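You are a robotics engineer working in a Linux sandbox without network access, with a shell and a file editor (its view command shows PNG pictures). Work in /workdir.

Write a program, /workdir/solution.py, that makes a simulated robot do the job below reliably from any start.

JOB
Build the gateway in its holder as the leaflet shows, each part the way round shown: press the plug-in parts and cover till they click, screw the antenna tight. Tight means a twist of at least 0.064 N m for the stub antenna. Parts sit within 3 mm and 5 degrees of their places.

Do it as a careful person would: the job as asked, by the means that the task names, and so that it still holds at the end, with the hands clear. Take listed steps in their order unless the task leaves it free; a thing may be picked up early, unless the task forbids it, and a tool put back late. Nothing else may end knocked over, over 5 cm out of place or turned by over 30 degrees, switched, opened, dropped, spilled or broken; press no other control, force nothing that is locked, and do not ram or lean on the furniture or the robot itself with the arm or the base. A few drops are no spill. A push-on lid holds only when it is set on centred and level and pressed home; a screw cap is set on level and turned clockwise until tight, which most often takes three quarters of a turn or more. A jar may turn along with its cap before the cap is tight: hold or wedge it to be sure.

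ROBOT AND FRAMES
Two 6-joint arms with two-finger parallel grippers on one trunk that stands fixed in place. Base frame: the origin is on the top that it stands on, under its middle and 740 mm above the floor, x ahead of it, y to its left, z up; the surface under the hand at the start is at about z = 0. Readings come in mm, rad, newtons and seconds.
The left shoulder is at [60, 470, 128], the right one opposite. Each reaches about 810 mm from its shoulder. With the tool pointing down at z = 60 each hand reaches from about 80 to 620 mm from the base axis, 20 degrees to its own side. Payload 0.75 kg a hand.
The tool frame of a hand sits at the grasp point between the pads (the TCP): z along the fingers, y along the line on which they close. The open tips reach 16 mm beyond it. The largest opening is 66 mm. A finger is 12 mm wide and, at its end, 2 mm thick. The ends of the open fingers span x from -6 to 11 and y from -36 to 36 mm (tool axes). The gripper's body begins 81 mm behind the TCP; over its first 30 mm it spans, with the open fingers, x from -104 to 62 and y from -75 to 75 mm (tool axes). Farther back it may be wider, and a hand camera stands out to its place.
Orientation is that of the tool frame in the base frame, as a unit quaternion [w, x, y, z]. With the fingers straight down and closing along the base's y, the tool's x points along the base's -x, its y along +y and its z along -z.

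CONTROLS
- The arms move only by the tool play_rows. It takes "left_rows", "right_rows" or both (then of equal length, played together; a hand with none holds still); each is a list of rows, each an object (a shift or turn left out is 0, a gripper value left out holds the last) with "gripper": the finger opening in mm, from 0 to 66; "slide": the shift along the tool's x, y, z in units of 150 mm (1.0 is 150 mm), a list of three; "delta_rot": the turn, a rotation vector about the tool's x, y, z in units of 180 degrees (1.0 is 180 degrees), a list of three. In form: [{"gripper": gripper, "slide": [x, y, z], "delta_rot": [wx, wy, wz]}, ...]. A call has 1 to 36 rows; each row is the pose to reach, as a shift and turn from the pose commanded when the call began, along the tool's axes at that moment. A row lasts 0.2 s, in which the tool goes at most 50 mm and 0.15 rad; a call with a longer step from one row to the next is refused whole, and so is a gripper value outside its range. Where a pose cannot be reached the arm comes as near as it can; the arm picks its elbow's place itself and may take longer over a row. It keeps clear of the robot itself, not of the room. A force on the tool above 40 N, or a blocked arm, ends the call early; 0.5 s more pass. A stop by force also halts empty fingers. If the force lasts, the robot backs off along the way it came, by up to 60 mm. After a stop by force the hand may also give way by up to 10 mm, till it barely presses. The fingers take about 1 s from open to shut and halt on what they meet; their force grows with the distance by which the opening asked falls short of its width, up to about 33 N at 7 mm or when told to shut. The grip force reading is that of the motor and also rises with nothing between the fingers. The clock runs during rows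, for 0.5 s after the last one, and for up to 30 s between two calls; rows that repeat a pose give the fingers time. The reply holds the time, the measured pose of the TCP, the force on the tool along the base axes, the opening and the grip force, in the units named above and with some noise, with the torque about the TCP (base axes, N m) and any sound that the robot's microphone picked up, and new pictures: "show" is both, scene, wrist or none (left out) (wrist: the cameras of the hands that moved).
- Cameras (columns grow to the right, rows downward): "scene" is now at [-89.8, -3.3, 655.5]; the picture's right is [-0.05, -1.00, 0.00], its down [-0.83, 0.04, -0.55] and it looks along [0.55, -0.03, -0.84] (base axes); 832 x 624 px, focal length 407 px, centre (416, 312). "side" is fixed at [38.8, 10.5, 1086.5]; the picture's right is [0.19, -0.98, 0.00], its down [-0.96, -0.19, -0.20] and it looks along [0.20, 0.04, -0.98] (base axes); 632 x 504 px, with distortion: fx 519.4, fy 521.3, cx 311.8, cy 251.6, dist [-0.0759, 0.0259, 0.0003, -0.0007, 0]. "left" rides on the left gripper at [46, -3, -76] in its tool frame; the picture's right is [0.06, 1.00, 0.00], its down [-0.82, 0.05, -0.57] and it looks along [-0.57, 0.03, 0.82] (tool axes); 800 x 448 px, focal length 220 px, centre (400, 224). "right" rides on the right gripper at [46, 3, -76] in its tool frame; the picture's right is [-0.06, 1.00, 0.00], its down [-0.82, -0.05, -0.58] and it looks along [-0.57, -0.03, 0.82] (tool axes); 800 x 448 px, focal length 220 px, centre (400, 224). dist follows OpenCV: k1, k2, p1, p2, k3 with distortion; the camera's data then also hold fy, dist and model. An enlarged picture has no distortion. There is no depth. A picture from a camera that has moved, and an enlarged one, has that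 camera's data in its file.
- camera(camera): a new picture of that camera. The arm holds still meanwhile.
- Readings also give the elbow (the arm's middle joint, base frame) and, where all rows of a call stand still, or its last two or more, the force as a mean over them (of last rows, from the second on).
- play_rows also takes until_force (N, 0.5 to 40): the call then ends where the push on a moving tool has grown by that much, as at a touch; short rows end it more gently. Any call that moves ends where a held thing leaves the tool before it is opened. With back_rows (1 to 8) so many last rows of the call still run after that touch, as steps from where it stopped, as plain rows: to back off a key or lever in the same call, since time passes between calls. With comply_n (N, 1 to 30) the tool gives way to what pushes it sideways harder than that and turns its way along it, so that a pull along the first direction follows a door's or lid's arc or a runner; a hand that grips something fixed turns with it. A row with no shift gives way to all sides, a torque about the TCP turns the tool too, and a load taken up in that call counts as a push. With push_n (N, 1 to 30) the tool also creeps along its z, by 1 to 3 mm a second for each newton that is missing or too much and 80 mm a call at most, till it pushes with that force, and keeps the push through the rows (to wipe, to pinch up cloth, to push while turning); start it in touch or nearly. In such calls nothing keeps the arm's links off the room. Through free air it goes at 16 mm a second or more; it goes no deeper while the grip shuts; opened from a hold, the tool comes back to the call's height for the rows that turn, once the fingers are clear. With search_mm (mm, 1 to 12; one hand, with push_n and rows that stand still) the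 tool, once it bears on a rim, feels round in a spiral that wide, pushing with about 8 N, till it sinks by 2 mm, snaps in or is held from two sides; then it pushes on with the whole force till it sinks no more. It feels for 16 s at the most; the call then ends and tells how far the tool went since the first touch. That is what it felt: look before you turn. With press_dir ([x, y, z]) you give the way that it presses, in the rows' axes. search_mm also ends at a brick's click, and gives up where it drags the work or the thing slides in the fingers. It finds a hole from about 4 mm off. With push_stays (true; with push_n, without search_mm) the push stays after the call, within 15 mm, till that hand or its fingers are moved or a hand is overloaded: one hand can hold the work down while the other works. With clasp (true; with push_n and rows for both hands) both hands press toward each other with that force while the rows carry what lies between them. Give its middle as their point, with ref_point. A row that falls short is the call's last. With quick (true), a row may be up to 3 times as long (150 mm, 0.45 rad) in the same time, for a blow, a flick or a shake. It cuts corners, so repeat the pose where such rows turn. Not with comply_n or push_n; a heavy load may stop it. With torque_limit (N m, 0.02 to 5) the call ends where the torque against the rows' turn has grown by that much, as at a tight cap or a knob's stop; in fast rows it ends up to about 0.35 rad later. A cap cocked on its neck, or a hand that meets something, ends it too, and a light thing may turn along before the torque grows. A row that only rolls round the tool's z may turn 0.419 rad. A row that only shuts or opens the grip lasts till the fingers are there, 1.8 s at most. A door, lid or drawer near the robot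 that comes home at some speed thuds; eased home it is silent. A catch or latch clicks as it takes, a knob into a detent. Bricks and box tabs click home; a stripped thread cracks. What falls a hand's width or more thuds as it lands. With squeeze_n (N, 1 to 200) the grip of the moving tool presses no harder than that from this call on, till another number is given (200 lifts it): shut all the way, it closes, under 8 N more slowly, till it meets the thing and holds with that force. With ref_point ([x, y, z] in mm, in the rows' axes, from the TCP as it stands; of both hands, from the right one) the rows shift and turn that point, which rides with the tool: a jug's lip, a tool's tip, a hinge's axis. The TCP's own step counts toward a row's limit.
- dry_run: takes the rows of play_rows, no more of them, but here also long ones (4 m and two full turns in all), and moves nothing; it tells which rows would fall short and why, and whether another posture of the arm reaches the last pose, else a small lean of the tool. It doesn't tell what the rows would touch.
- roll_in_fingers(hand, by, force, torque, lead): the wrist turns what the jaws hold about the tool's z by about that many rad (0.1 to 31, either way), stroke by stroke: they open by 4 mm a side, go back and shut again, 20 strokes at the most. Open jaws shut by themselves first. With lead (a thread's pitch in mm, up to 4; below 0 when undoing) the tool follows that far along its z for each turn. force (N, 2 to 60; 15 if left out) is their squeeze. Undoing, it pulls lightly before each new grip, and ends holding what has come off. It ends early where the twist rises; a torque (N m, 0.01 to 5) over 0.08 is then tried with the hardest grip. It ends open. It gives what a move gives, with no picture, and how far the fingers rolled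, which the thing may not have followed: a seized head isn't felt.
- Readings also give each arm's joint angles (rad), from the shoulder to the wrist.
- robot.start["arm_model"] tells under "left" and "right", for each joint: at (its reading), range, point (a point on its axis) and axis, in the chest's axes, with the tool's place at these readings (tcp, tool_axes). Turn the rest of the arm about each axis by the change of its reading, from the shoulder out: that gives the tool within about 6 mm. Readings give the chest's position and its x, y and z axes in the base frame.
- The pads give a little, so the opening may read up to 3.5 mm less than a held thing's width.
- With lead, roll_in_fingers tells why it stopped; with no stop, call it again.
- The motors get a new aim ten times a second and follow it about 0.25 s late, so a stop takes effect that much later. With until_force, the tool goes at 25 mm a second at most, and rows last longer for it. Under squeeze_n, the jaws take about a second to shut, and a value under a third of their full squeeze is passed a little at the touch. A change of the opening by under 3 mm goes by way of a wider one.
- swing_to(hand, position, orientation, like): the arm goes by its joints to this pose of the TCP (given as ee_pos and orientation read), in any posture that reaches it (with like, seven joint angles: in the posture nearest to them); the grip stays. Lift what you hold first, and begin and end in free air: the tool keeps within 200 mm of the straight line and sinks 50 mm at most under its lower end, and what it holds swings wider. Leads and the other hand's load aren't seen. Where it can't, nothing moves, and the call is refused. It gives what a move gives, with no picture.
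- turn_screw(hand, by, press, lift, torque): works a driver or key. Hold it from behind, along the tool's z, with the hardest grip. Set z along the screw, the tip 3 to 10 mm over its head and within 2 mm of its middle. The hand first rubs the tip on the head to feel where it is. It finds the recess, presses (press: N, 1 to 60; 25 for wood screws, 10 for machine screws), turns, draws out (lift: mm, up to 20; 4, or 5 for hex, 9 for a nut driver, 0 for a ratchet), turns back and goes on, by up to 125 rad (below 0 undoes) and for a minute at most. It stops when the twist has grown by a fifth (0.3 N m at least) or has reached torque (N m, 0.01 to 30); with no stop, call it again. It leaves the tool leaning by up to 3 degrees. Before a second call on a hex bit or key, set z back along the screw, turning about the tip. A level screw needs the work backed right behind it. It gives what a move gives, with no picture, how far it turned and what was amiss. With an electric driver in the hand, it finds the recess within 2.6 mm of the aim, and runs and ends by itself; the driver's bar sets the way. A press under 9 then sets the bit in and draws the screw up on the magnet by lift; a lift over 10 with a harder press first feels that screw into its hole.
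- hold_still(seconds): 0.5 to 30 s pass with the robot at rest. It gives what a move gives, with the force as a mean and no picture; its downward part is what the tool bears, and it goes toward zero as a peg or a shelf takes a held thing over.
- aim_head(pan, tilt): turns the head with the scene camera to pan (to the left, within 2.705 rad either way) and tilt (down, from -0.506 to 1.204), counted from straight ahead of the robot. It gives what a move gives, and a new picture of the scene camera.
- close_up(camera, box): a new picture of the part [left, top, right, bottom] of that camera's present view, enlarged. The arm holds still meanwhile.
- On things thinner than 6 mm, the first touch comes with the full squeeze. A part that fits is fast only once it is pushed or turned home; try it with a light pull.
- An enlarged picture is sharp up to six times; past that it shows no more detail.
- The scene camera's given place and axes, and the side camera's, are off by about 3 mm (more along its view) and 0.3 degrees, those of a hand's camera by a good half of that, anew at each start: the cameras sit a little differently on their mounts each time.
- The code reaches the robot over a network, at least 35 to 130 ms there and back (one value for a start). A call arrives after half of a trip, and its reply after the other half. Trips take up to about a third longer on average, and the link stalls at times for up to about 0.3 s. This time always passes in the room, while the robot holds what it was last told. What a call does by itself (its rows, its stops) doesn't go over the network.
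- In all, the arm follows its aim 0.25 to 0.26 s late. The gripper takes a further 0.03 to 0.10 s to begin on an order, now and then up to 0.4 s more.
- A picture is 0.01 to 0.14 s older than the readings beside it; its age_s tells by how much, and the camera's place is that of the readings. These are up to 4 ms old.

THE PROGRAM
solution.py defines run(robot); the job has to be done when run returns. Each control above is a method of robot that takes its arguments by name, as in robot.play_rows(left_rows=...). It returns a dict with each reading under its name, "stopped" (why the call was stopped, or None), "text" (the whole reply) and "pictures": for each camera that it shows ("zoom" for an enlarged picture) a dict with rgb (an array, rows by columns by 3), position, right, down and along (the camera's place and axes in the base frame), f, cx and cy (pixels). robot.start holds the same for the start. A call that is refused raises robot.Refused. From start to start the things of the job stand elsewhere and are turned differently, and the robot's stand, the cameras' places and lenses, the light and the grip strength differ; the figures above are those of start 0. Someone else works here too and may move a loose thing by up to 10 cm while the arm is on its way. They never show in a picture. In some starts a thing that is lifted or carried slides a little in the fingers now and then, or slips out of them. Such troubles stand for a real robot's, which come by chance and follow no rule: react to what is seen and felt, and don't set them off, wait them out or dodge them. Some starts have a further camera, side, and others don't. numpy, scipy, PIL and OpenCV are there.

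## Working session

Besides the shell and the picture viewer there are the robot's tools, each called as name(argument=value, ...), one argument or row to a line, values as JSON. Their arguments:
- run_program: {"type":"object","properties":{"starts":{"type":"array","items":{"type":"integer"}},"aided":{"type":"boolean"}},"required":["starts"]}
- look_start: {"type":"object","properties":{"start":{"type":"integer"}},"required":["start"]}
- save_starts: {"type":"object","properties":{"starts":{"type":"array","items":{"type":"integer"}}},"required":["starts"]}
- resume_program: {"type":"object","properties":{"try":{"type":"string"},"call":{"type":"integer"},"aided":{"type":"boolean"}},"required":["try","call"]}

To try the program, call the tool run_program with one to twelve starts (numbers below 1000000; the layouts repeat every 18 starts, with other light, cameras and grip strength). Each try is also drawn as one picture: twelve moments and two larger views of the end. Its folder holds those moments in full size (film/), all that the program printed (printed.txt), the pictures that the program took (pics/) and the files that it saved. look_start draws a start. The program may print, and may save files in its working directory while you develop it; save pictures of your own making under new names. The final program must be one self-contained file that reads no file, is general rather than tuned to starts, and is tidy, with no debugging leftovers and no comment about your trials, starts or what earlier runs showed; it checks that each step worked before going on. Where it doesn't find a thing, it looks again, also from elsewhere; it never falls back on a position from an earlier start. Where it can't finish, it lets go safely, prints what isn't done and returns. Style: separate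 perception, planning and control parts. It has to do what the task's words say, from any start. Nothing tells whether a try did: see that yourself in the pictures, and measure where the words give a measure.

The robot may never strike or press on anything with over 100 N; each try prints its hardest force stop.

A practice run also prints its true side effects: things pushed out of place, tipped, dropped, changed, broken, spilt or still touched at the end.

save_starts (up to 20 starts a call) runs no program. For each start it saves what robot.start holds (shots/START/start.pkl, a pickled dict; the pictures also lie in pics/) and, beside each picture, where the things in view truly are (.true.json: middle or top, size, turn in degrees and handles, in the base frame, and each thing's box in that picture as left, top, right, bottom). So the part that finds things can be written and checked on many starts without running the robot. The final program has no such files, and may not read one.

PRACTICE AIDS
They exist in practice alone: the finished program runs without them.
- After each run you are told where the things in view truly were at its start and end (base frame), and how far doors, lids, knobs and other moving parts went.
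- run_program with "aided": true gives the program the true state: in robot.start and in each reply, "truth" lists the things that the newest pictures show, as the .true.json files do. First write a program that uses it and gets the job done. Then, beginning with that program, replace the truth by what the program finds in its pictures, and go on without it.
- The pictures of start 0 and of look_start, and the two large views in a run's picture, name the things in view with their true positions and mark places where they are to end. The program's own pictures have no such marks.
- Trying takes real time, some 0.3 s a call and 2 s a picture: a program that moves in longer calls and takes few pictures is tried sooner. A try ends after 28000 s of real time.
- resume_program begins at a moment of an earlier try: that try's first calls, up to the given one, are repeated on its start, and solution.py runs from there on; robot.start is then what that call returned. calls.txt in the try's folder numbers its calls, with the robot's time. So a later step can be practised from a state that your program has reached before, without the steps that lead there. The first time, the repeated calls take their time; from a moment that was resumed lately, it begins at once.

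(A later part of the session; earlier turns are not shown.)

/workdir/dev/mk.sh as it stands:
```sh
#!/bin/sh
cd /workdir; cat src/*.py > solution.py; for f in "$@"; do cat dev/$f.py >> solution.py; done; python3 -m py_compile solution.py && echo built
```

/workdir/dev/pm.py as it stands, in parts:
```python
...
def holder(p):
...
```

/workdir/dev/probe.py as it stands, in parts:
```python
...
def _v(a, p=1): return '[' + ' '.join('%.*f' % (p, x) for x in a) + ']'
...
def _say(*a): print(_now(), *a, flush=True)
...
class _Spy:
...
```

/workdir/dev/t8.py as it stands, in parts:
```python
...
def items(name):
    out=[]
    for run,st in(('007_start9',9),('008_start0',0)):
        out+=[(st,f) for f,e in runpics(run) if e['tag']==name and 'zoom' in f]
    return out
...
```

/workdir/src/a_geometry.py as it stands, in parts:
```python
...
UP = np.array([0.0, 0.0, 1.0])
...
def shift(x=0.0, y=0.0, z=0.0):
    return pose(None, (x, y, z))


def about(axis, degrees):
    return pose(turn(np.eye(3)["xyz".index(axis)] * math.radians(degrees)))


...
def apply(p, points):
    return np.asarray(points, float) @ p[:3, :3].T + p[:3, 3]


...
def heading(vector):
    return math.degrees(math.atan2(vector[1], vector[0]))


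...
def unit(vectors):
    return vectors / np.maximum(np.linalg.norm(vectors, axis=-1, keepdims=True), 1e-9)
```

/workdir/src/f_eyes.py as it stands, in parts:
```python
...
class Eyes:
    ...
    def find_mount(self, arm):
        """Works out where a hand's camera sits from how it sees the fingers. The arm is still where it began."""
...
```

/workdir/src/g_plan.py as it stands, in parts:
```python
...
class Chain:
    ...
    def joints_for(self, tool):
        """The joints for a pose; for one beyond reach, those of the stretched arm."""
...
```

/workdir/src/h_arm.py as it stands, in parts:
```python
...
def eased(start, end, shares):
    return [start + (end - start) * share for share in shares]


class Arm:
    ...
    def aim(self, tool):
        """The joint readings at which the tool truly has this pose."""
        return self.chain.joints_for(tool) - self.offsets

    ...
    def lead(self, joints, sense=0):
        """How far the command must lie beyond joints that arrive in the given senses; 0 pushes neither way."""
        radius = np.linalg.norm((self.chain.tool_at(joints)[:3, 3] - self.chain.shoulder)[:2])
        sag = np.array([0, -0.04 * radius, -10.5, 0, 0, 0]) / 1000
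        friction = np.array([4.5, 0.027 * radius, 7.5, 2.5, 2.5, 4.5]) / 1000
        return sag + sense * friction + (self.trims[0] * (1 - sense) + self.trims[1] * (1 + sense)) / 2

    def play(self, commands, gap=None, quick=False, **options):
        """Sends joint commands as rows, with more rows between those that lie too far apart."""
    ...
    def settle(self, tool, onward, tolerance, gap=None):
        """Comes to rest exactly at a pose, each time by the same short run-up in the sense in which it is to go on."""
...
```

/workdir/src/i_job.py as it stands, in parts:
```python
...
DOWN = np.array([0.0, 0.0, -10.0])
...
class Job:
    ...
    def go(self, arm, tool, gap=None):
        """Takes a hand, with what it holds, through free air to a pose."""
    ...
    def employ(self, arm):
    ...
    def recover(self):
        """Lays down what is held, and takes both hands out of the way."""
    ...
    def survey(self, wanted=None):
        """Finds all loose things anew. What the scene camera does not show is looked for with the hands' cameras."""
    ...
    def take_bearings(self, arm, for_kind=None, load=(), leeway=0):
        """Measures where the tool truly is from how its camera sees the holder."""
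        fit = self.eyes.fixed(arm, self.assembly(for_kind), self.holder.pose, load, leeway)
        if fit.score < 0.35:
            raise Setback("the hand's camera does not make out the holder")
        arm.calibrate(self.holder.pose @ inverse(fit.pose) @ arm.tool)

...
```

```bash
cd /workdir; grep -v "stops so far" runs/031_start3/printed.txt | cut -c1-170 | grep -v "STATE\|settle" | head -220
```

```text
  9.8 SURVEY main bo [172 164 16] | input m [188 -46 10] | radio m [459 -242 12] lean12 | relay [191 -360 8] | relay [241 -21 9] | backup  [505 -175 10] | cover [324 321 
  9.8 plan main board [172 164 0] left w28 open44 tilt0 seat cost 0.0 0.2s
 25.5  fixed o001 0.89 n352 [-5.7 4.1 1.4][-0.5 1.7 5.0] doubt [0.23 0.36]
 28.8  lying o002 [1.4 -2.8 0.6] turn 0 lean 0.3 low 0.1
 28.8 plan main board [174 161 1] left w28 open44 tilt0 seat cost 0.3 0.2s
 31.2  again o003 0.83 [0.0 0.1 0.1][-0.1 -0.0 0.1] 
 35.6  gripped off by [0.8 0.0 1.5] gap 27.1
 41.7  held o004 0.80 [-0.2 -0.1 0.4][0.3 -0.2 -0.2] gap 27.1 TRUE-est [0.8 1.3 0.4] yaw -90.0 tilt 0 foot 72.0
 41.7  fixed o005 0.85 n158 [3.9 2.2 -6.9][0.3 -0.4 0.1] doubt [2.38 1.66]
 46.9  held o006 0.79 [-0.0 0.0 -0.0][-0.2 0.1 0.0] gap 27.1 TRUE-est [3.1 3.5 -6.4] yaw -90.0 tilt 0 foot 24.0
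 46.9  fixed o007 0.60 n78 [-1.6 0.5 3.0][0.3 -0.1 -0.5] doubt [0.98 0.50]
 65.9  rub [2.2 -0.8 10.1][-0.5 -0.4 -0.1] F [6.7 -8.6 1.2] -
 72.9  held o008 0.76 [0.1 0.1 -0.1][-0.1 0.5 0.0] gap 27.1 TRUE-est [2.1 4.3 -3.3] yaw -91.0 tilt 0 foot 24.0
 72.9  fixed o009 0.81 n133 [-1.0 -1.4 3.7][-1.1 0.8 0.4] doubt [0.83 0.27]
 85.5  rub [-1.0 -1.7 1.4][0.0 0.0 -0.1] F [5.4 -9.2 -2.2] -
 91.7  fixed o010 0.82 n227 [-1.0 -3.5 0.3][1.1 -0.2 0.0] doubt [0.23 0.28]
 91.7  again o011 0.83 [-0.2 0.8 -0.7][-0.4 0.1 -0.1] TRUE-est [0.2 -0.7 0.8] yaw -90.0 tilt 0 foot 17.0
 91.7 CHECK main board True TRUE-est [0.1 0.1 0.0] yaw -90.0 tilt 0 foot 17.0
 91.7 plan input module [188 -46 3] left w22 open28 tilt0 seat cost 0.0 0.4s
 97.0  lying o012 [2.8 0.6 -6.0] turn 1 lean 0.8 low -3.3
 97.0 plan input module [191 -46 -3] left w22 open28 tilt0 seat cost 0.1 0.4s
100.5  again o013 0.85 [-0.2 0.4 1.0][0.0 0.3 -0.1] 
106.0  gripped off by [-0.1 0.0 0.9] gap 21.8
111.3  held o014 0.82 [0.2 -0.0 0.3][-0.0 0.0 -0.1] gap 21.8 TRUE-est [-0.4 -1.1 2.2] yaw -90.0 tilt 1 foot 49.0
111.3  fixed o015 0.74 n193 [-0.1 2.0 -1.0][-0.8 -0.6 0.0] doubt [0.36 0.54]
114.0  held o016 0.75 [0.1 0.1 -0.0][-0.3 0.3 -0.0] gap 21.8 TRUE-est [-1.0 1.4 0.5] yaw -90.0 tilt 1 foot 27.0
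114.0  fixed o017 0.77 n221 [0.5 -0.6 0.3][0.1 0.1 -0.1] doubt [0.24 0.36]
126.4   text: heard: snap
127.8  press 22 [-0.2 -0.9 -0.9][-0.3 -0.1 0.0] F [3.7 -5.9 10.6] click
132.1  fixed o018 0.72 n207 [-1.3 0.6 -0.3][-0.2 -0.2 0.2] doubt [0.39 0.53]
132.1  again o019 0.79 [-0.1 0.0 -1.1][0.9 0.6 -0.2] TRUE-est [-0.4 1.0 1.0] yaw -90.0 tilt 0 foot 20.0
132.1 CHECK input module True TRUE-est [-0.5 1.0 -0.1] yaw -90.0 tilt 0 foot 20.0
132.1 plan radio module [458 -242 5] right w22 open28 tilt20 seat cost 1.9 0.3s
142.5  fixed o020 0.73 n378 [-10.3 9.6 2.4][2.1 -1.7 1.9] doubt [0.36 0.30]
146.2  lying o021 [-1.8 -4.3 -2.2] turn 1 lean 10.9 low -1.4
146.2 plan radio module [456 -246 3] right w22 open28 tilt20 seat cost 1.6 0.3s
149.4  again o022 0.86 [0.3 0.6 -0.0][0.3 0.5 -0.1] 
156.2  gripped off by [-1.0 0.0 0.5] gap 21.8
162.9  held o023 0.81 [-0.4 0.1 -0.0][-0.4 0.1 -0.1] gap 21.8 TRUE-est [-2.6 1.1 3.4] yaw -90.0 tilt 0 foot 59.0
162.9  fixed o024 0.68 n91 [2.3 -1.3 -1.9][0.4 -0.6 -0.2] doubt [0.51 0.80]
170.0  held o025 0.79 [0.2 0.1 -0.1][-0.3 0.5 -0.1] gap 21.8 TRUE-est [-1.4 -0.2 0.8] yaw -90.0 tilt 0 foot 26.0
170.0  fixed o026 0.63 n122 [1.3 -0.4 0.7][0.1 0.0 0.1] doubt [0.32 0.45]
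182.5   text: heard: snap
183.9  press 22 [-0.1 1.5 -1.9][0.2 -0.2 0.2] F [2.0 4.0 9.8] click
188.6  fixed o027 0.67 n150 [-1.0 1.8 -0.8][-0.5 -0.1 -0.1] doubt [0.45 0.70]
188.6  again o028 0.78 [-0.3 0.5 -1.1][1.4 0.4 0.2] TRUE-est [-0.3 0.6 1.0] yaw -90.0 tilt 0 foot 20.0
188.6 CHECK radio module True TRUE-est [-0.5 1.0 -0.1] yaw -90.0 tilt 0 foot 20.0
188.6 plan relay [191 -360 0] right w13 open29 tilt20 seat cost 2.3 0.4s
194.7  lying o029 [-3.5 11.0 5.0] turn 3 lean 2.5 low 5.1
194.7 plan relay [188 -349 5] right w13 open29 tilt20 seat cost 2.6 0.4s
198.8  again o030 0.76 [0.8 -0.5 0.1][-2.1 0.6 0.0] 
209.9  gripped off by [1.0 0.0 0.6] gap 11.8
218.2  held o031 0.69 [-0.3 0.0 1.0][0.1 1.1 0.3] gap 11.8 TRUE-est [-0.8 0.2 -0.0] yaw 90.0 tilt 3 foot 46.0
218.2  fixed o032 0.71 n212 [0.4 0.2 0.6][-0.4 0.5 -0.0] doubt [0.38 0.39]
222.4  held o033 0.68 [0.1 0.0 -0.0][-0.1 0.2 -0.0] gap 11.8 TRUE-est [0.0 0.5 0.7] yaw 90.0 tilt 4 foot 28.0
222.4  fixed o034 0.68 n237 [-0.0 -0.5 -0.1][0.3 -0.1 0.1] doubt [0.29 0.30]
227.4   text: heard: snap
229.1  press 22 [-0.0 1.0 -0.2][0.3 0.1 0.1] F [-0.9 -1.9 6.4] click
233.4  fixed o035 0.67 n251 [-0.6 0.3 0.6][-0.2 -0.3 -0.0] doubt [0.36 0.36]
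233.4  again o036 0.73 [-0.2 -0.7 0.1][-2.9 0.8 0.6] TRUE-est [-0.9 1.3 -0.1] yaw 90.0 tilt 0 foot 20.0
233.4 CHECK relay True TRUE-est [-1.0 1.0 -0.0] yaw 90.0 tilt 0 foot 20.0
233.4 plan relay [241 -21 1] left w20 open36 tilt0 seat cost 0.0 0.5s
244.9  lying o037 LOST
Setback with the relay: it is not where it was
253.5 SURVEY relay [218 42 8] | backup  [505 -175 10] | cover [324 321 19] | signal  [537 -67 16] | power t [304 -117 16] | stub an [423 -301 32]
253.5 plan relay [218 42 0] left w20 open36 tilt0 seat cost 0.0 0.5s
264.1  lying o038 [3.4 -4.8 0.5] turn 1 lean 0.9 low 0.5
264.1 plan relay [221 37 1] left w20 open36 tilt0 seat cost 0.1 0.5s
267.1  again o039 0.77 [0.3 -0.3 0.3][0.0 -0.1 0.1] 
281.3  gripped off by [1.4 0.0 -1.4] gap 18.8
286.9  held o040 0.74 [-0.1 -0.0 0.8][0.2 0.3 0.0] gap 18.8 TRUE-est [-1.5 0.2 0.2] yaw -90.0 tilt 0 foot 49.0
286.9  fixed o041 0.75 n363 [1.2 -0.1 0.4][0.4 0.7 0.0] doubt [0.20 0.29]
289.6  held o042 0.76 [-0.0 0.0 0.1][-0.0 0.1 0.0] gap 18.8 TRUE-est [-0.7 0.4 0.8] yaw -90.0 tilt 0 foot 25.0
289.6  fixed o043 0.70 n358 [0.1 0.1 -0.3][0.1 -0.2 -0.1] doubt [0.14 0.21]
291.7   text: heard: snap
293.3  press 22 [0.3 0.1 -0.6][-0.0 -0.1 0.1] F [4.8 -6.4 9.4] click
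297.7  fixed o044 0.75 n349 [-0.4 -0.3 -0.3][0.1 0.2 -0.0] doubt [0.22 0.33]
297.7  again o045 0.78 [0.1 0.2 -0.3][-0.2 -0.3 0.1] TRUE-est [-1.0 -0.2 0.3] yaw -90.0 tilt 0 foot 20.0
297.7 CHECK relay True TRUE-est [-1.0 0.0 -0.0] yaw -90.0 tilt 0 foot 20.0
297.7 plan backup cell [505 -175 3] right w14 open30 tilt30 seat cost 4.9 0.1s
307.1  lying o046 [1.7 -2.1 -2.1] turn 1 lean 0.4 low 0.4
307.1 plan backup cell [506 -177 0] right w14 open30 tilt30 seat cost 5.0 0.1s
309.9  again o047 0.85 [-0.6 -0.6 -0.8][-0.1 -0.1 -0.1] 
318.3  gripped off by [-1.1 0.0 0.1] gap 13.2
324.1  held o048 0.82 [-0.2 -0.0 -0.4][0.2 -0.0 0.2] gap 13.2 TRUE-est [-1.3 0.5 1.5] yaw -90.0 tilt 1 foot 55.0
324.1  fixed o049 0.71 n283 [1.0 -1.2 -0.9][0.5 -0.5 -0.1] doubt [0.37 0.28]
328.8  held o050 0.84 [0.1 0.0 -0.2][-0.2 0.1 0.0] gap 13.2 TRUE-est [-1.2 -1.6 -0.4] yaw -90.0 tilt 1 foot 32.0
328.8  fixed o051 0.66 n254 [1.2 1.0 1.9][0.0 -0.2 -0.1] doubt [0.24 0.22]
347.4  rub [-0.5 1.5 2.5][0.5 -0.2 0.2] F [-5.6 -9.1 5.0] -
354.6  press 22 [1.1 7.1 -2.5][2.1 -0.3 -0.2] F [1.0 -0.1 15.3] -
360.6  held o052 0.82 [-1.2 0.1 -0.3][-0.7 -7.4 0.2] gap 13.2 TRUE-est [-0.6 -0.7 2.6] yaw -90.0 tilt 8 foot 38.0
360.6  fixed o053 0.66 n251 [0.5 -0.2 -2.0][-0.5 0.6 0.1] doubt [0.28 0.26]
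375.0  rub [-1.0 1.6 1.7][0.5 -0.0 0.1] F [-6.3 -11.9 7.5] -
382.1  press 22 [-0.1 4.7 -1.3][1.8 -0.4 0.1] F [-0.5 -1.4 17.7] -
391.2  held o054 0.81 [-0.9 -0.0 -1.0][0.2 -7.3 0.0] gap 13.2 TRUE-est [1.1 0.3 -0.3] yaw -90.0 tilt 7 foot 35.0
391.2  fixed o055 0.62 n249 [-1.2 -1.7 1.0][0.3 -0.1 -0.1] doubt [0.29 0.27]
410.9  rub [-1.2 0.2 2.1][-0.1 0.0 -0.1] F [-6.6 -14.1 2.5] -
418.4  press 22 [-0.2 3.8 -0.7][1.6 -0.7 0.1] F [0.9 0.8 13.2] -
Setback with the backup cell: it does not go into its seat
Setback while clearing the hands: the right arm cannot reach that far
Setback while clearing the hands: the right arm cannot reach that far
Setback while clearing the hands: the right arm cannot reach that far
432.1 SURVEY backup  [363 97 34] | cover [324 321 19] | signal  [537 -67 16] | power t [304 -117 16] | stub an [423 -301 32]
432.1 plan backup cell [363 96 26] left w14 open20 tilt0 seat cost 2.1 0.2s
441.4  fixed o056 0.58 n191 [-0.1 -1.8 2.5][0.3 -1.0 -0.0] doubt [0.37 0.43]
441.4  lying o057 [2.0 0.2 -3.6] turn 1 lean 0.7 low 22.7
441.4 plan backup cell [365 96 23] left w14 open24 tilt0 seat cost 3.5 0.2s
445.1  again o058 0.81 [0.9 0.0 0.2][-0.2 -0.6 0.5] TRUE-est [-1.7 -1.5 1.7] yaw -90.0 tilt 3 foot 24.0
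454.8  gripped off by [0.7 0.0 0.5] gap 13.2
458.3  held o059 0.83 [0.9 0.1 0.6][-0.4 1.0 0.2] gap 13.2 TRUE-est [-1.7 -1.0 1.7] yaw -90.0 tilt 2 foot 58.0
458.3  fixed o060 0.63 n167 [1.2 1.3 -1.2][-0.5 0.5 -0.1] doubt [0.40 0.41]
462.7  held o061 0.86 [0.0 0.0 -0.2][-0.1 -0.5 -0.1] gap 13.2 TRUE-est [-0.6 -0.4 -0.1] yaw -90.0 tilt 1 foot 35.0
462.7  fixed o062 0.62 n176 [0.6 -0.3 1.0][0.0 0.0 0.0] doubt [0.29 0.29]
480.7  rub [0.6 -2.1 2.3][-0.3 -0.2 -0.3] F [3.5 -6.4 -1.6] -
487.9  press 22 [1.3 -3.2 -1.0][-0.9 -0.5 -0.1] F [-6.3 7.0 26.2] -
500.9  held o063 0.82 [-0.6 -0.1 -1.3][-0.2 -7.9 -0.0] gap 13.2 TRUE-est [-0.3 -0.6 1.0] yaw -90.0 tilt 8 foot 34.0
500.9  fixed o064 0.29 n86 [-0.8 -0.1 2.3][0.2 -1.1 0.0] doubt [0.45 0.38]
Setback with the backup cell: the hand's camera does not make out the holder
506.6  held o065 0.84 [0.0 0.1 0.0][0.2 0.3 -0.7] gap 13.2 TRUE-est [0.8 -0.9 1.4] yaw -91.0 tilt 2 foot 50.0
514.5  touch [-0.2 0.1 -0.4][0.1 0.3 -0.1] F [-1.2 -2.7 9.6]
525.8 SURVEY backup  [366 98 31] | cover [324 321 19] | signal  [537 -67 16] | power t [304 -117 16] | stub an [423 -301 32]
525.8 plan backup cell [366 97 23] left w14 open28 tilt10 seat cost 4.6 0.2s
536.0  fixed o066 0.62 n185 [0.2 0.4 -2.6][-0.4 1.2 -0.0] doubt [0.54 0.46]
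536.0  lying o067 [-1.4 -1.1 2.0] turn 3 lean 0.8 low 25.4
536.0 plan backup cell [365 96 25] left w14 open28 tilt10 seat cost 2.9 0.2s
542.7  again o068 0.75 [-0.3 0.0 0.1][0.1 1.4 0.2] TRUE-est [1.1 -0.3 -0.7] yaw -91.0 tilt 2 foot 24.0
549.5  gripped off by [0.1 0.0 -0.5] gap 13.1
553.0  held o069 0.83 [-0.2 0.1 1.1][-0.5 -0.1 -0.4] gap 13.1 TRUE-est [0.8 -0.6 -0.4] yaw -90.0 tilt 3 foot 55.0
553.0  fixed o070 0.69 n203 [-0.4 0.1 1.0][0.1 -0.4 0.0] doubt [0.52 0.42]
555.6  held o071 0.83 [-0.1 0.1 0.0][-0.5 -0.1 0.1] gap 13.1 TRUE-est [0.1 0.2 -0.0] yaw -90.0 tilt 4 foot 33.0
555.6  fixed o072 0.66 n201 [0.5 -1.0 0.9][-0.0 -0.2 -0.1] doubt [0.32 0.31]
573.7  rub [-0.2 -0.5 2.3][-0.4 -0.4 -0.0] F [8.0 -8.7 1.6] -
576.6   text: heard: snap
578.1  press 22 [-0.1 -0.4 -2.7][-0.2 -0.3 0.2] F [0.4 0.9 17.6] click
582.4  fixed o073 0.63 n200 [-1.2 0.3 -1.5][-0.0 0.1 0.1] doubt [0.44 0.42]
582.4  again o074 0.83 [-0.1 -0.7 -0.2][-0.5 0.4 -0.1] TRUE-est [0.1 -0.9 -0.1] yaw -90.0 tilt 4 foot 19.0
582.4 CHECK backup cell True TRUE-est [0.0 -1.6 -0.2] yaw -90.0 tilt 4 foot 19.0
582.4 plan cover [324 321 0] left w45 open61 tilt0 seat cost 0.0 0.1s
586.9  lying o075 [3.1 -1.2 1.7] turn 1 lean 0.7 low 1.2
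586.9 plan cover [327 320 2] left w45 open61 tilt0 seat cost 0.1 0.1s
589.3  again o076 0.96 [0.1 -0.6 -0.1][-0.1 -0.1 0.1] 
600.9  gripped off by [-2.1 0.0 -0.0] gap 44.2
607.5  held o077 0.80 [-0.1 -0.2 0.1][0.3 -0.4 0.2] gap 44.2 TRUE-est [0.0 1.4 0.1] yaw -90.0 tilt 1 foot 69.0
607.5  fixed o078 0.67 n282 [-0.6 -1.0 -0.4][0.4 -0.7 -0.2] doubt [0.43 0.26]
617.6  held o079 0.90 [0.1 -0.0 0.0][0.1 -0.1 0.0] gap 44.2 TRUE-est [-0.5 -1.7 -0.3] yaw -91.0 tilt 0 foot 27.0
617.6  fixed o080 0.40 n93 [0.3 1.5 1.5][-0.6 -0.0 0.2] doubt [0.60 0.50]
630.4   text: heard: snap
631.8  press 30 [0.6 -0.4 -2.1][-0.0 0.0 -0.1] F [3.1 -3.8 9.8] click
636.5  fixed o081 0.90 n111 [-0.8 -0.9 -1.8][0.1 -0.1 -0.1] doubt [0.65 0.64]
636.5  again o082 0.77 [-0.1 1.1 -0.8][0.0 0.6 -0.0] TRUE-est [-0.0 -1.1 1.0] yaw -90.0 tilt 0 foot 16.0
636.5 CHECK cover True TRUE-est [0.0 0.0 0.1] yaw -90.0 tilt 0 foot 16.0
636.5 plan signal terminal [537 -67 3] right w20 open36 tilt30 seat cost 3.8 0.4s
646.6  lying o083 [3.1 -2.0 -4.1] turn 179 lean 1.2 low -0.8
646.6 plan signal terminal [540 -69 -1] right w20 open36 tilt30 seat cost 3.8 0.4s
651.4  again o084 0.90 [-0.4 -0.8 -0.9][0.1 -0.3 -0.2] 
658.5  gripped off by [2.4 0.0 0.5] gap 19.1
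668.6  held o085 0.85 [-0.4 0.0 0.2][-0.1 0.9 0.0] gap 19.1 TRUE-est [2.2 0.6 3.9] yaw -89.0 tilt 1 foot 57.0
668.6  fixed o086 0.75 n227 [-1.7 -0.7 -4.7][-1.0 0.5 -1.3] doubt [0.30 0.37]
680.5  held o087 0.83 [-1.8 -0.8 -0.2][2.2 -4.4 -0.2] gap 19.3 TRUE-est [0.6 -0.6 -1.8] yaw -91.0 tilt 7 foot 52.0
680.5  fixed o088 0.22 n83 [-3.5 0.8 3.4][0.1 0.1 -0.2] doubt [0.39 0.38]
Setback with the signal terminal: the hand's camera does not make out the holder
693.2  held o089 0.17 [-0.2 0.3 -0.9][-0.1 12.2 1.9] gap 19.1 TRUE-est [3.7 7.7 4.0] yaw -64.0 tilt 42 foot 22.0
702.5  touch [1.1 1.8 -3.0][0.8 -0.1 -0.3] F [-2.3 -1.4 11.5]
713.8 SURVEY signal  [544 -59 10] lean91 | power t [304 -117 17] | stub an [423 -301 32]
713.8 plan signal terminal [555 -53 10] right w20 open36 tilt50 seat cost 8.9 0.4s
722.5  lying o090 [1.0 -5.2 -0.3] turn 180 lean 90.7 low 4.1
722.5 plan signal terminal [556 -59 10] right w20 open36 tilt50 seat cost 8.9 0.4s
727.7  again o091 0.76 [-0.4 -1.1 -0.4][0.0 -0.0 -0.1] 
740.5  gripped off by [-1.4 0.0 -0.1] gap 19.1
751.8  held o092 0.75 [-0.5 -0.2 0.1][0.2 -0.4 0.5] gap 19.1 TRUE-est [1.9 0.7 0.0] yaw 90.0 tilt 1 foot 53.0
751.8  fixed o093 0.91 n241 [-1.0 -0.1 -1.0][-0.5 0.6 -0.1] doubt [0.23 0.25]
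759.3  held o094 0.88 [0.1 -0.1 0.0][0.3 0.3 0.0] gap 19.1 TRUE-est [1.1 -0.1 -1.4] yaw 90.0 tilt 0 foot 29.0
759.3  fixed o095 0.92 n335 [-0.0 0.2 -0.2][0.0 0.0 -0.1] doubt [0.14 0.16]
770.4   text: heard: snap
772.4  press 22 [-0.4 0.5 1.6][0.2 -0.6 0.3] F [0.2 0.3 5.2] click
776.8  fixed o096 0.87 n356 [0.4 0.8 0.1][-0.1 0.0 0.1] doubt [0.18 0.19]
776.8  again o097 0.85 [-1.0 0.4 1.1][0.2 -0.0 0.1] TRUE-est [1.0 0.6 -0.6] yaw 90.0 tilt 0 foot 20.0
776.8 CHECK signal terminal True TRUE-est [0.0 1.0 0.5] yaw 90.0 tilt 0 foot 20.0
776.8 plan power terminal [304 -117 4] right w15 open31 tilt10 seat cost 0.5 0.5s
783.3  lying o098 [-3.7 0.1 2.0] turn 180 lean 5.9 low 5.3
783.3 plan power terminal [300 -116 6] right w15 open31 tilt10 seat cost 0.9 0.5s
786.4  again o099 0.79 [1.3 -2.7 1.1][-4.2 -3.6 -0.7] 
794.9  gripped off by [1.3 0.0 -1.0] gap 14.2
800.7  held o100 0.55 [0.4 0.0 0.9][0.0 1.4 -0.1] gap 14.2 TRUE-est [-0.2 1.8 -1.7] yaw -89.0 tilt 1 foot 53.0
800.7  fixed o101 0.78 n197 [-0.3 -0.9 1.1][0.2 -0.8 -0.8] doubt [0.30 0.37]
803.9  held o102 0.52 [-0.6 0.2 0.2][-0.4 -1.1 -0.3] gap 14.2 TRUE-est [-0.2 0.5 -0.6] yaw -90.0 tilt 1 foot 29.0
803.9  fixed o103 0.88 n246 [0.4 0.1 0.9][0.2 0.2 0.2] doubt [0.20 0.24]
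814.9   text: heard: snap
817.0  press 22 [-0.6 -1.3 -0.5][0.0 -0.2 0.2] F [-0.3 -1.9 4.7] click
821.1  fixed o104 0.75 n223 [0.0 -0.5 -0.8][-0.1 -0.1 0.0] doubt [0.25 0.31]
821.1  again o105 0.73 [0.3 -0.5 1.6][0.4 -0.4 -0.1] TRUE-est [-0.2 0.6 -1.0] yaw -90.0 tilt 0 foot 20.0
821.1 CHECK power terminal True TRUE-est [0.0 0.0 0.5] yaw -90.0 tilt 0 foot 20.0
821.1 plan stub antenna [423 -301 3] right w12 open28 tilt0 seat cost 1.1 1.3s
827.7  lying o106 [-8.2 -0.6 3.2] turn 172 lean 0.9 low 5.9
827.7 plan stub antenna [415 -301 6] right w12 open28 tilt0 seat cost 1.7 1.3s
831.5  again o107 0.92 [-0.1 0.1 1.0][-0.0 -0.2 -1.5] 
837.5  gripped off by [-0.7 0.0 -0.4] gap 11.0
844.1  held o108 0.88 [0.5 -0.6 0.6][0.9 0.2 -0.2] gap 11.0 TRUE-est [-0.4 2.5 0.9] yaw -5.0 tilt 1 foot 75.0
844.1  fixed o109 0.66 n101 [-0.1 -2.3 -1.0][0.7 -0.1 0.0] doubt [0.48 0.37]
850.1  held o110 0.87 [-0.1 0.1 0.3][-0.1 0.2 -0.3] gap 11.0 TRUE-est [-1.1 -1.2 -1.9] yaw -5.0 tilt 0 foot 50.0
850.1  fixed o111 0.73 n128 [1.3 1.0 2.1][0.3 -0.1 -0.1] doubt [0.32 0.26]
864.2  touch [-0.4 1.7 6.0][0.0 -0.2 -0.1] F [3.8 7.1 3.2]
868.5 plan stub antenna [367 -11 46] right w12 open28 tilt0 seat cost 2.0 0.3s
871.6  fixed o112 0.69 n148 [-1.1 -0.2 -2.2][-1.0 -0.0 0.2] doubt [0.71 0.59]
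871.6  lying o113 [-4.7 34.8 6.7] turn 49 lean 49.1 low 58.6
871.6 plan stub antenna [363 2 63] left w12 open28 tilt40 seat cost 19.1 1.3s
884.9  fixed o114 0.71 n149 [1.7 0.9 -0.4][0.1 0.7 -0.0] doubt [0.55 0.49]
884.9  lying o115 [0.1 14.6 2.5] turn 13 lean 61.7 low 65.7
884.9 plan stub antenna [363 13 71] left w12 open28 tilt40 seat cost 16.5 1.2s
890.8  again o116 0.37 [2.3 -6.7 -8.4][-6.9 -1.5 -0.2] TRUE-est [2.9 -12.5 -26.5] yaw -6.0 tilt 90 foot 38.0
Setback with the stub antenna: it is no longer under the hand
896.0 SURVEY stub an [360 20 56] lean93
896.0 plan stub antenna [356 -8 57] left w12 open28 tilt50 seat cost 18.8 1.2s
904.6  fixed o117 0.86 n170 [1.1 1.1 1.2][0.0 -0.1 -0.5] doubt [0.34 0.49]
904.6  lying o118 [10.5 2.3 -8.2] turn 4 lean 94.3 low 39.8
904.6 plan stub antenna [369 -6 50] None 1.2s
Setback with the stub antenna: there is no way to grip it
915.2 SURVEY stub an [364 21 50] lean91
915.2 plan stub antenna [361 -8 51] None 1.2s
Setback with the stub antenna: there is no way to grip it
```

```bash
cd /workdir; cat > dev/x8.py <<'E'
def run(robot):
    j = Job(_Spy(robot))
    for arm in j.arms: j.eyes.find_mount(arm)
    j.survey(); LOG = []
    def log(arm, tag, look=True):
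        if look: j.take_bearings(arm, None, leeway=6)
        r = arm.reply
        LOG.append(dict(tag=tag, side=arm.side, cmd=arm.command.copy(), q=arm.joints.copy(), off=arm.offsets.copy(), F=np.array(r[arm.side + '_wrist_force']), T=np.array(r[arm.side + '_torque']), look=look))
        _pickle.dump(dict(log=LOG, start={k: v for k, v in robot.start.items() if k != 'pictures'}), open('log.pkl', 'wb'))
        _say(tag, 'F', _v(arm.force), 'off', _v(arm.offsets * 1000, 0), 'lag', _v((arm.command - arm.joints) * 1000, 0))
    for arm, spots in ((j.arms[1], [(-30, 0), (50, 0)]), (j.arms[0], [(-50, 0)])):
        j.employ(arm); log(arm, 'first')
        for x, y in spots:
            p = apply(j.holder.pose, (x, y, 11 + 16)); out = (p - arm.chain.shoulder) * (1, 1, 0)
            tool = shift(*p) @ about('z', heading(out)) @ about('y', 180)
            j.go(arm, shift(z=40) @ tool, 8); log(arm, 'hover')
            arm.settle(shift(z=6) @ tool, DOWN, 1.0); log(arm, 'near')
            off = arm.offsets.copy(); base = arm.aim(tool)
            def to(dx, dy, dz, tag, look):
                goal = arm.chain.joints_for(shift(dx, dy, dz) @ tool) - off
                arm.play(eased(arm.command, goal + arm.lead(goal), (0.3, 0.6, 0.9, 1, 1, 1))); log(arm, tag, look)
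            for d in (4, 9, 14, 19, 24, 29, 34):
                if arm.force[2] < 24: to(0, 0, -d, 'down%d' % d, True); last = d
            u = unit(out); v = np.cross(UP, u)
            for a, b in ((-10, 0), (0, 0), (0, 12), (0, -12), (0, 0)):
                w = a * u + b * v; to(w[0], w[1], -last + 4, 'side %d %d' % (a, b), True)
            for d in (12, 4, -6, -25): to(0, 0, -d, 'up%d' % d, True)
            arm.goal = arm.joints
        for dx, dy, dz, tilt in ((0, 0, 200, 0), (-120, 0, 110, 20), (0, -130, 130, -15), (0, 130, 130, 15), (100, 0, 150, -10)):
            p = apply(j.holder.pose, (0, 0, 0)) + (dx, dy, dz); out = (p - arm.chain.shoulder) * (1, 1, 0)
            if np.linalg.norm(out) > 560: continue
            try:
                j.go(arm, shift(*p) @ about('z', heading(out)) @ about('y', 180 + tilt), 66); j.take_bearings(arm, None, leeway=20); log(arm, 'free')
            except Setback as e: print(e)
    j.recover()
E
dev/mk.sh probe x8
```

```text
built
```

run_program(
  starts=[0],
  aided=true,
)

```text
start 0: the program ran to its end; ended at 179 s after 145 calls; force stops 0; side effects: none; picture: runs/032_start0/film.png
truly, at the start (base frame, mm): main board middle [116.0, 268.0, 16.0], turned -177.0 degrees; radio module middle [247.0, -271.0, 13.0], turned 177.0 degrees; input module middle [424.0, -56.0, 7.0], turned -85.0 degrees; relay middle [458.0, -233.0, 8.0], turned 176.0 degrees; relay middle [411.0, 48.0, 8.0], turned 66.0 degrees; backup cell middle [413.0, 101.0, 7.0], turned 47.0 degrees; gateway cover middle [366.0, 261.0, 19.0], turned 9.0 degrees; signal terminal middle [449.0, -4.0, 13.0], turned -156.0 degrees; power terminal middle [150.0, -278.0, 13.0], turned 110.0 degrees; stub antenna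 middle [371.0, -360.0, 35.0], turned -92.0 degrees; gateway housing middle [279.0, 0.0, 16.0], turned -90.0 degrees; gateway leaflet middle [613.0, 55.0, 133.0], turned -96.0 degrees; kitting mat middle [299.0, -282.0, 8.0], turned -92.0 degrees
truly, at the end (base frame, mm): main board middle [116.0, 268.0, 16.0], turned -177.0 degrees; radio module middle [247.0, -271.0, 13.0], turned 177.0 degrees; input module middle [424.0, -56.0, 7.0], turned -85.0 degrees; relay middle [458.0, -233.0, 8.0], turned 176.0 degrees; relay middle [411.0, 48.0, 8.0], turned 66.0 degrees; backup cell middle [413.0, 101.0, 7.0], turned 47.0 degrees; gateway cover middle [366.0, 261.0, 19.0], turned 9.0 degrees; signal terminal middle [449.0, -4.0, 13.0], turned -156.0 degrees; power terminal middle [150.0, -278.0, 13.0], turned 110.0 degrees; stub antenna middle [371.0, -360.0, 35.0], turned -92.0 degrees; kitting mat middle [299.0, -282.0, 8.0], turned -92.0 degrees
0] doubt [0.18 0.25]
138.6 down9 F [-1.9 2.0 15.7] off [16 23 -40 -12 63 57] lag [3 5 -2 0 -16 -5]
140.9  fixed o048 0.68 n237 [0.3 0.0 -0.1][0.0 0.1 -0.0] doubt [0.19 0.26]
140.9 down14 F [-3.0 7.0 19.2] off [14 22 -38 -10 61 54] lag [3 13 2 -1 -26 -4]
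143.2  fixed o049 0.67 n240 [0.3 0.0 0.1][0.0 0.4 0.1] doubt [0.19 0.27]
143.2 down19 F [-4.3 8.9 25.2] off [11 19 -34 -4 55 50] lag [3 22 5 -2 -36 -1]
145.5  fixed o050 0.66 n238 [-0.1 -0.3 0.3][0.1 -0.2 0.1] doubt [0.17 0.23]
145.5 side -10 0 F [2.7 -5.5 15.0] off [13 19 -32 -8 53 56] lag [4 12 9 -4 10 2]
147.7  fixed o051 0.67 n237 [0.2 0.2 -0.1][-0.1 0.3 -0.2] doubt [0.18 0.27]
147.7 side 0 0 F [-5.8 13.3 18.7] off [10 19 -32 -1 54 48] lag [3 23 -11 -3 -9 0]
150.1  fixed o052 0.65 n232 [0.1 0.4 -0.2][-0.1 -0.0 0.1] doubt [0.19 0.27]
150.1 side 0 12 F [-9.1 10.8 18.5] off [9 20 -36 -1 57 48] lag [23 22 -11 7 -10 5]
152.3  fixed o053 0.68 n252 [-0.2 -0.7 0.0][0.1 -0.2 -0.1] doubt [0.18 0.25]
152.3 side 0 -12 F [-4.0 14.9 19.6] off [12 19 -34 -6 57 51] lag [-20 19 -6 -7 -15 -8]
154.6  fixed o054 0.65 n231 [0.1 0.1 0.1][-0.1 0.3 0.0] doubt [0.19 0.27]
154.6 side 0 0 F [-5.4 11.1 18.5] off [10 19 -33 -0 56 46] lag [1 19 -5 2 -16 0]
156.9  fixed o055 0.63 n225 [0.1 0.1 -0.1][0.2 -0.0 0.0] doubt [0.20 0.28]
156.9 up12 F [-5.1 9.7 14.8] off [10 17 -30 -2 52 48] lag [1 13 -5 2 -12 0]
159.2  fixed o056 0.69 n256 [-0.0 0.1 0.2][-0.2 0.1 0.0] doubt [0.18 0.26]
159.2 up4 F [-4.2 6.0 5.6] off [9 19 -33 0 55 46] lag [1 -2 -8 3 1 -0]
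161.6  fixed o057 0.74 n246 [-0.8 0.4 -0.5][-0.0 -0.9 -0.1] doubt [0.19 0.28]
161.6 up-6 F [-2.7 3.7 -1.0] off [17 26 -46 -14 69 57] lag [1 -16 -18 4 2 -2]
164.1  fixed o058 0.83 n252 [-0.1 0.1 0.2][0.1 -0.0 -0.0] doubt [0.20 0.30]
164.1 up-25 F [-0.3 -0.4 -4.7] off [17 25 -44 -16 66 58] lag [1 -35 -13 1 -1 1]
167.1  fixed o059 0.88 n386 [0.2 5.2 -0.3][-0.8 1.5 -1.1] doubt [0.24 0.38]
167.1  fixed o060 0.88 n417 [-0.0 0.2 0.1][-0.0 0.0 0.0] doubt [0.21 0.34]
167.1 free F [-5.3 12.8 -5.6] off [1 65 -117 15 101 31] lag [-4 -5 -20 -0 -1 2]
169.8  fixed o061 0.79 n223 [-2.4 -6.4 -0.6][0.2 -0.4 -0.1] doubt [0.33 0.41]
169.8  fixed o062 0.79 n267 [-0.1 -0.1 0.1][-0.0 -0.0 -0.0] doubt [0.25 0.32]
169.8 free F [0.6 -0.6 2.6] off [11 31 -57 10 73 40] lag [-5 -6 -10 2 9 2]
173.1  fixed o063 0.86 n224 [5.8 -0.3 -2.8][-1.1 0.7 -0.4] doubt [0.78 0.42]
173.1  fixed o064 0.86 n281 [0.5 0.1 -1.0][-0.2 0.0 -0.1] doubt [0.61 0.32]
173.1 free F [5.6 -8.1 -0.1] off [-10 27 -60 24 93 7] lag [6 -30 2 -1 -4 -1]
```

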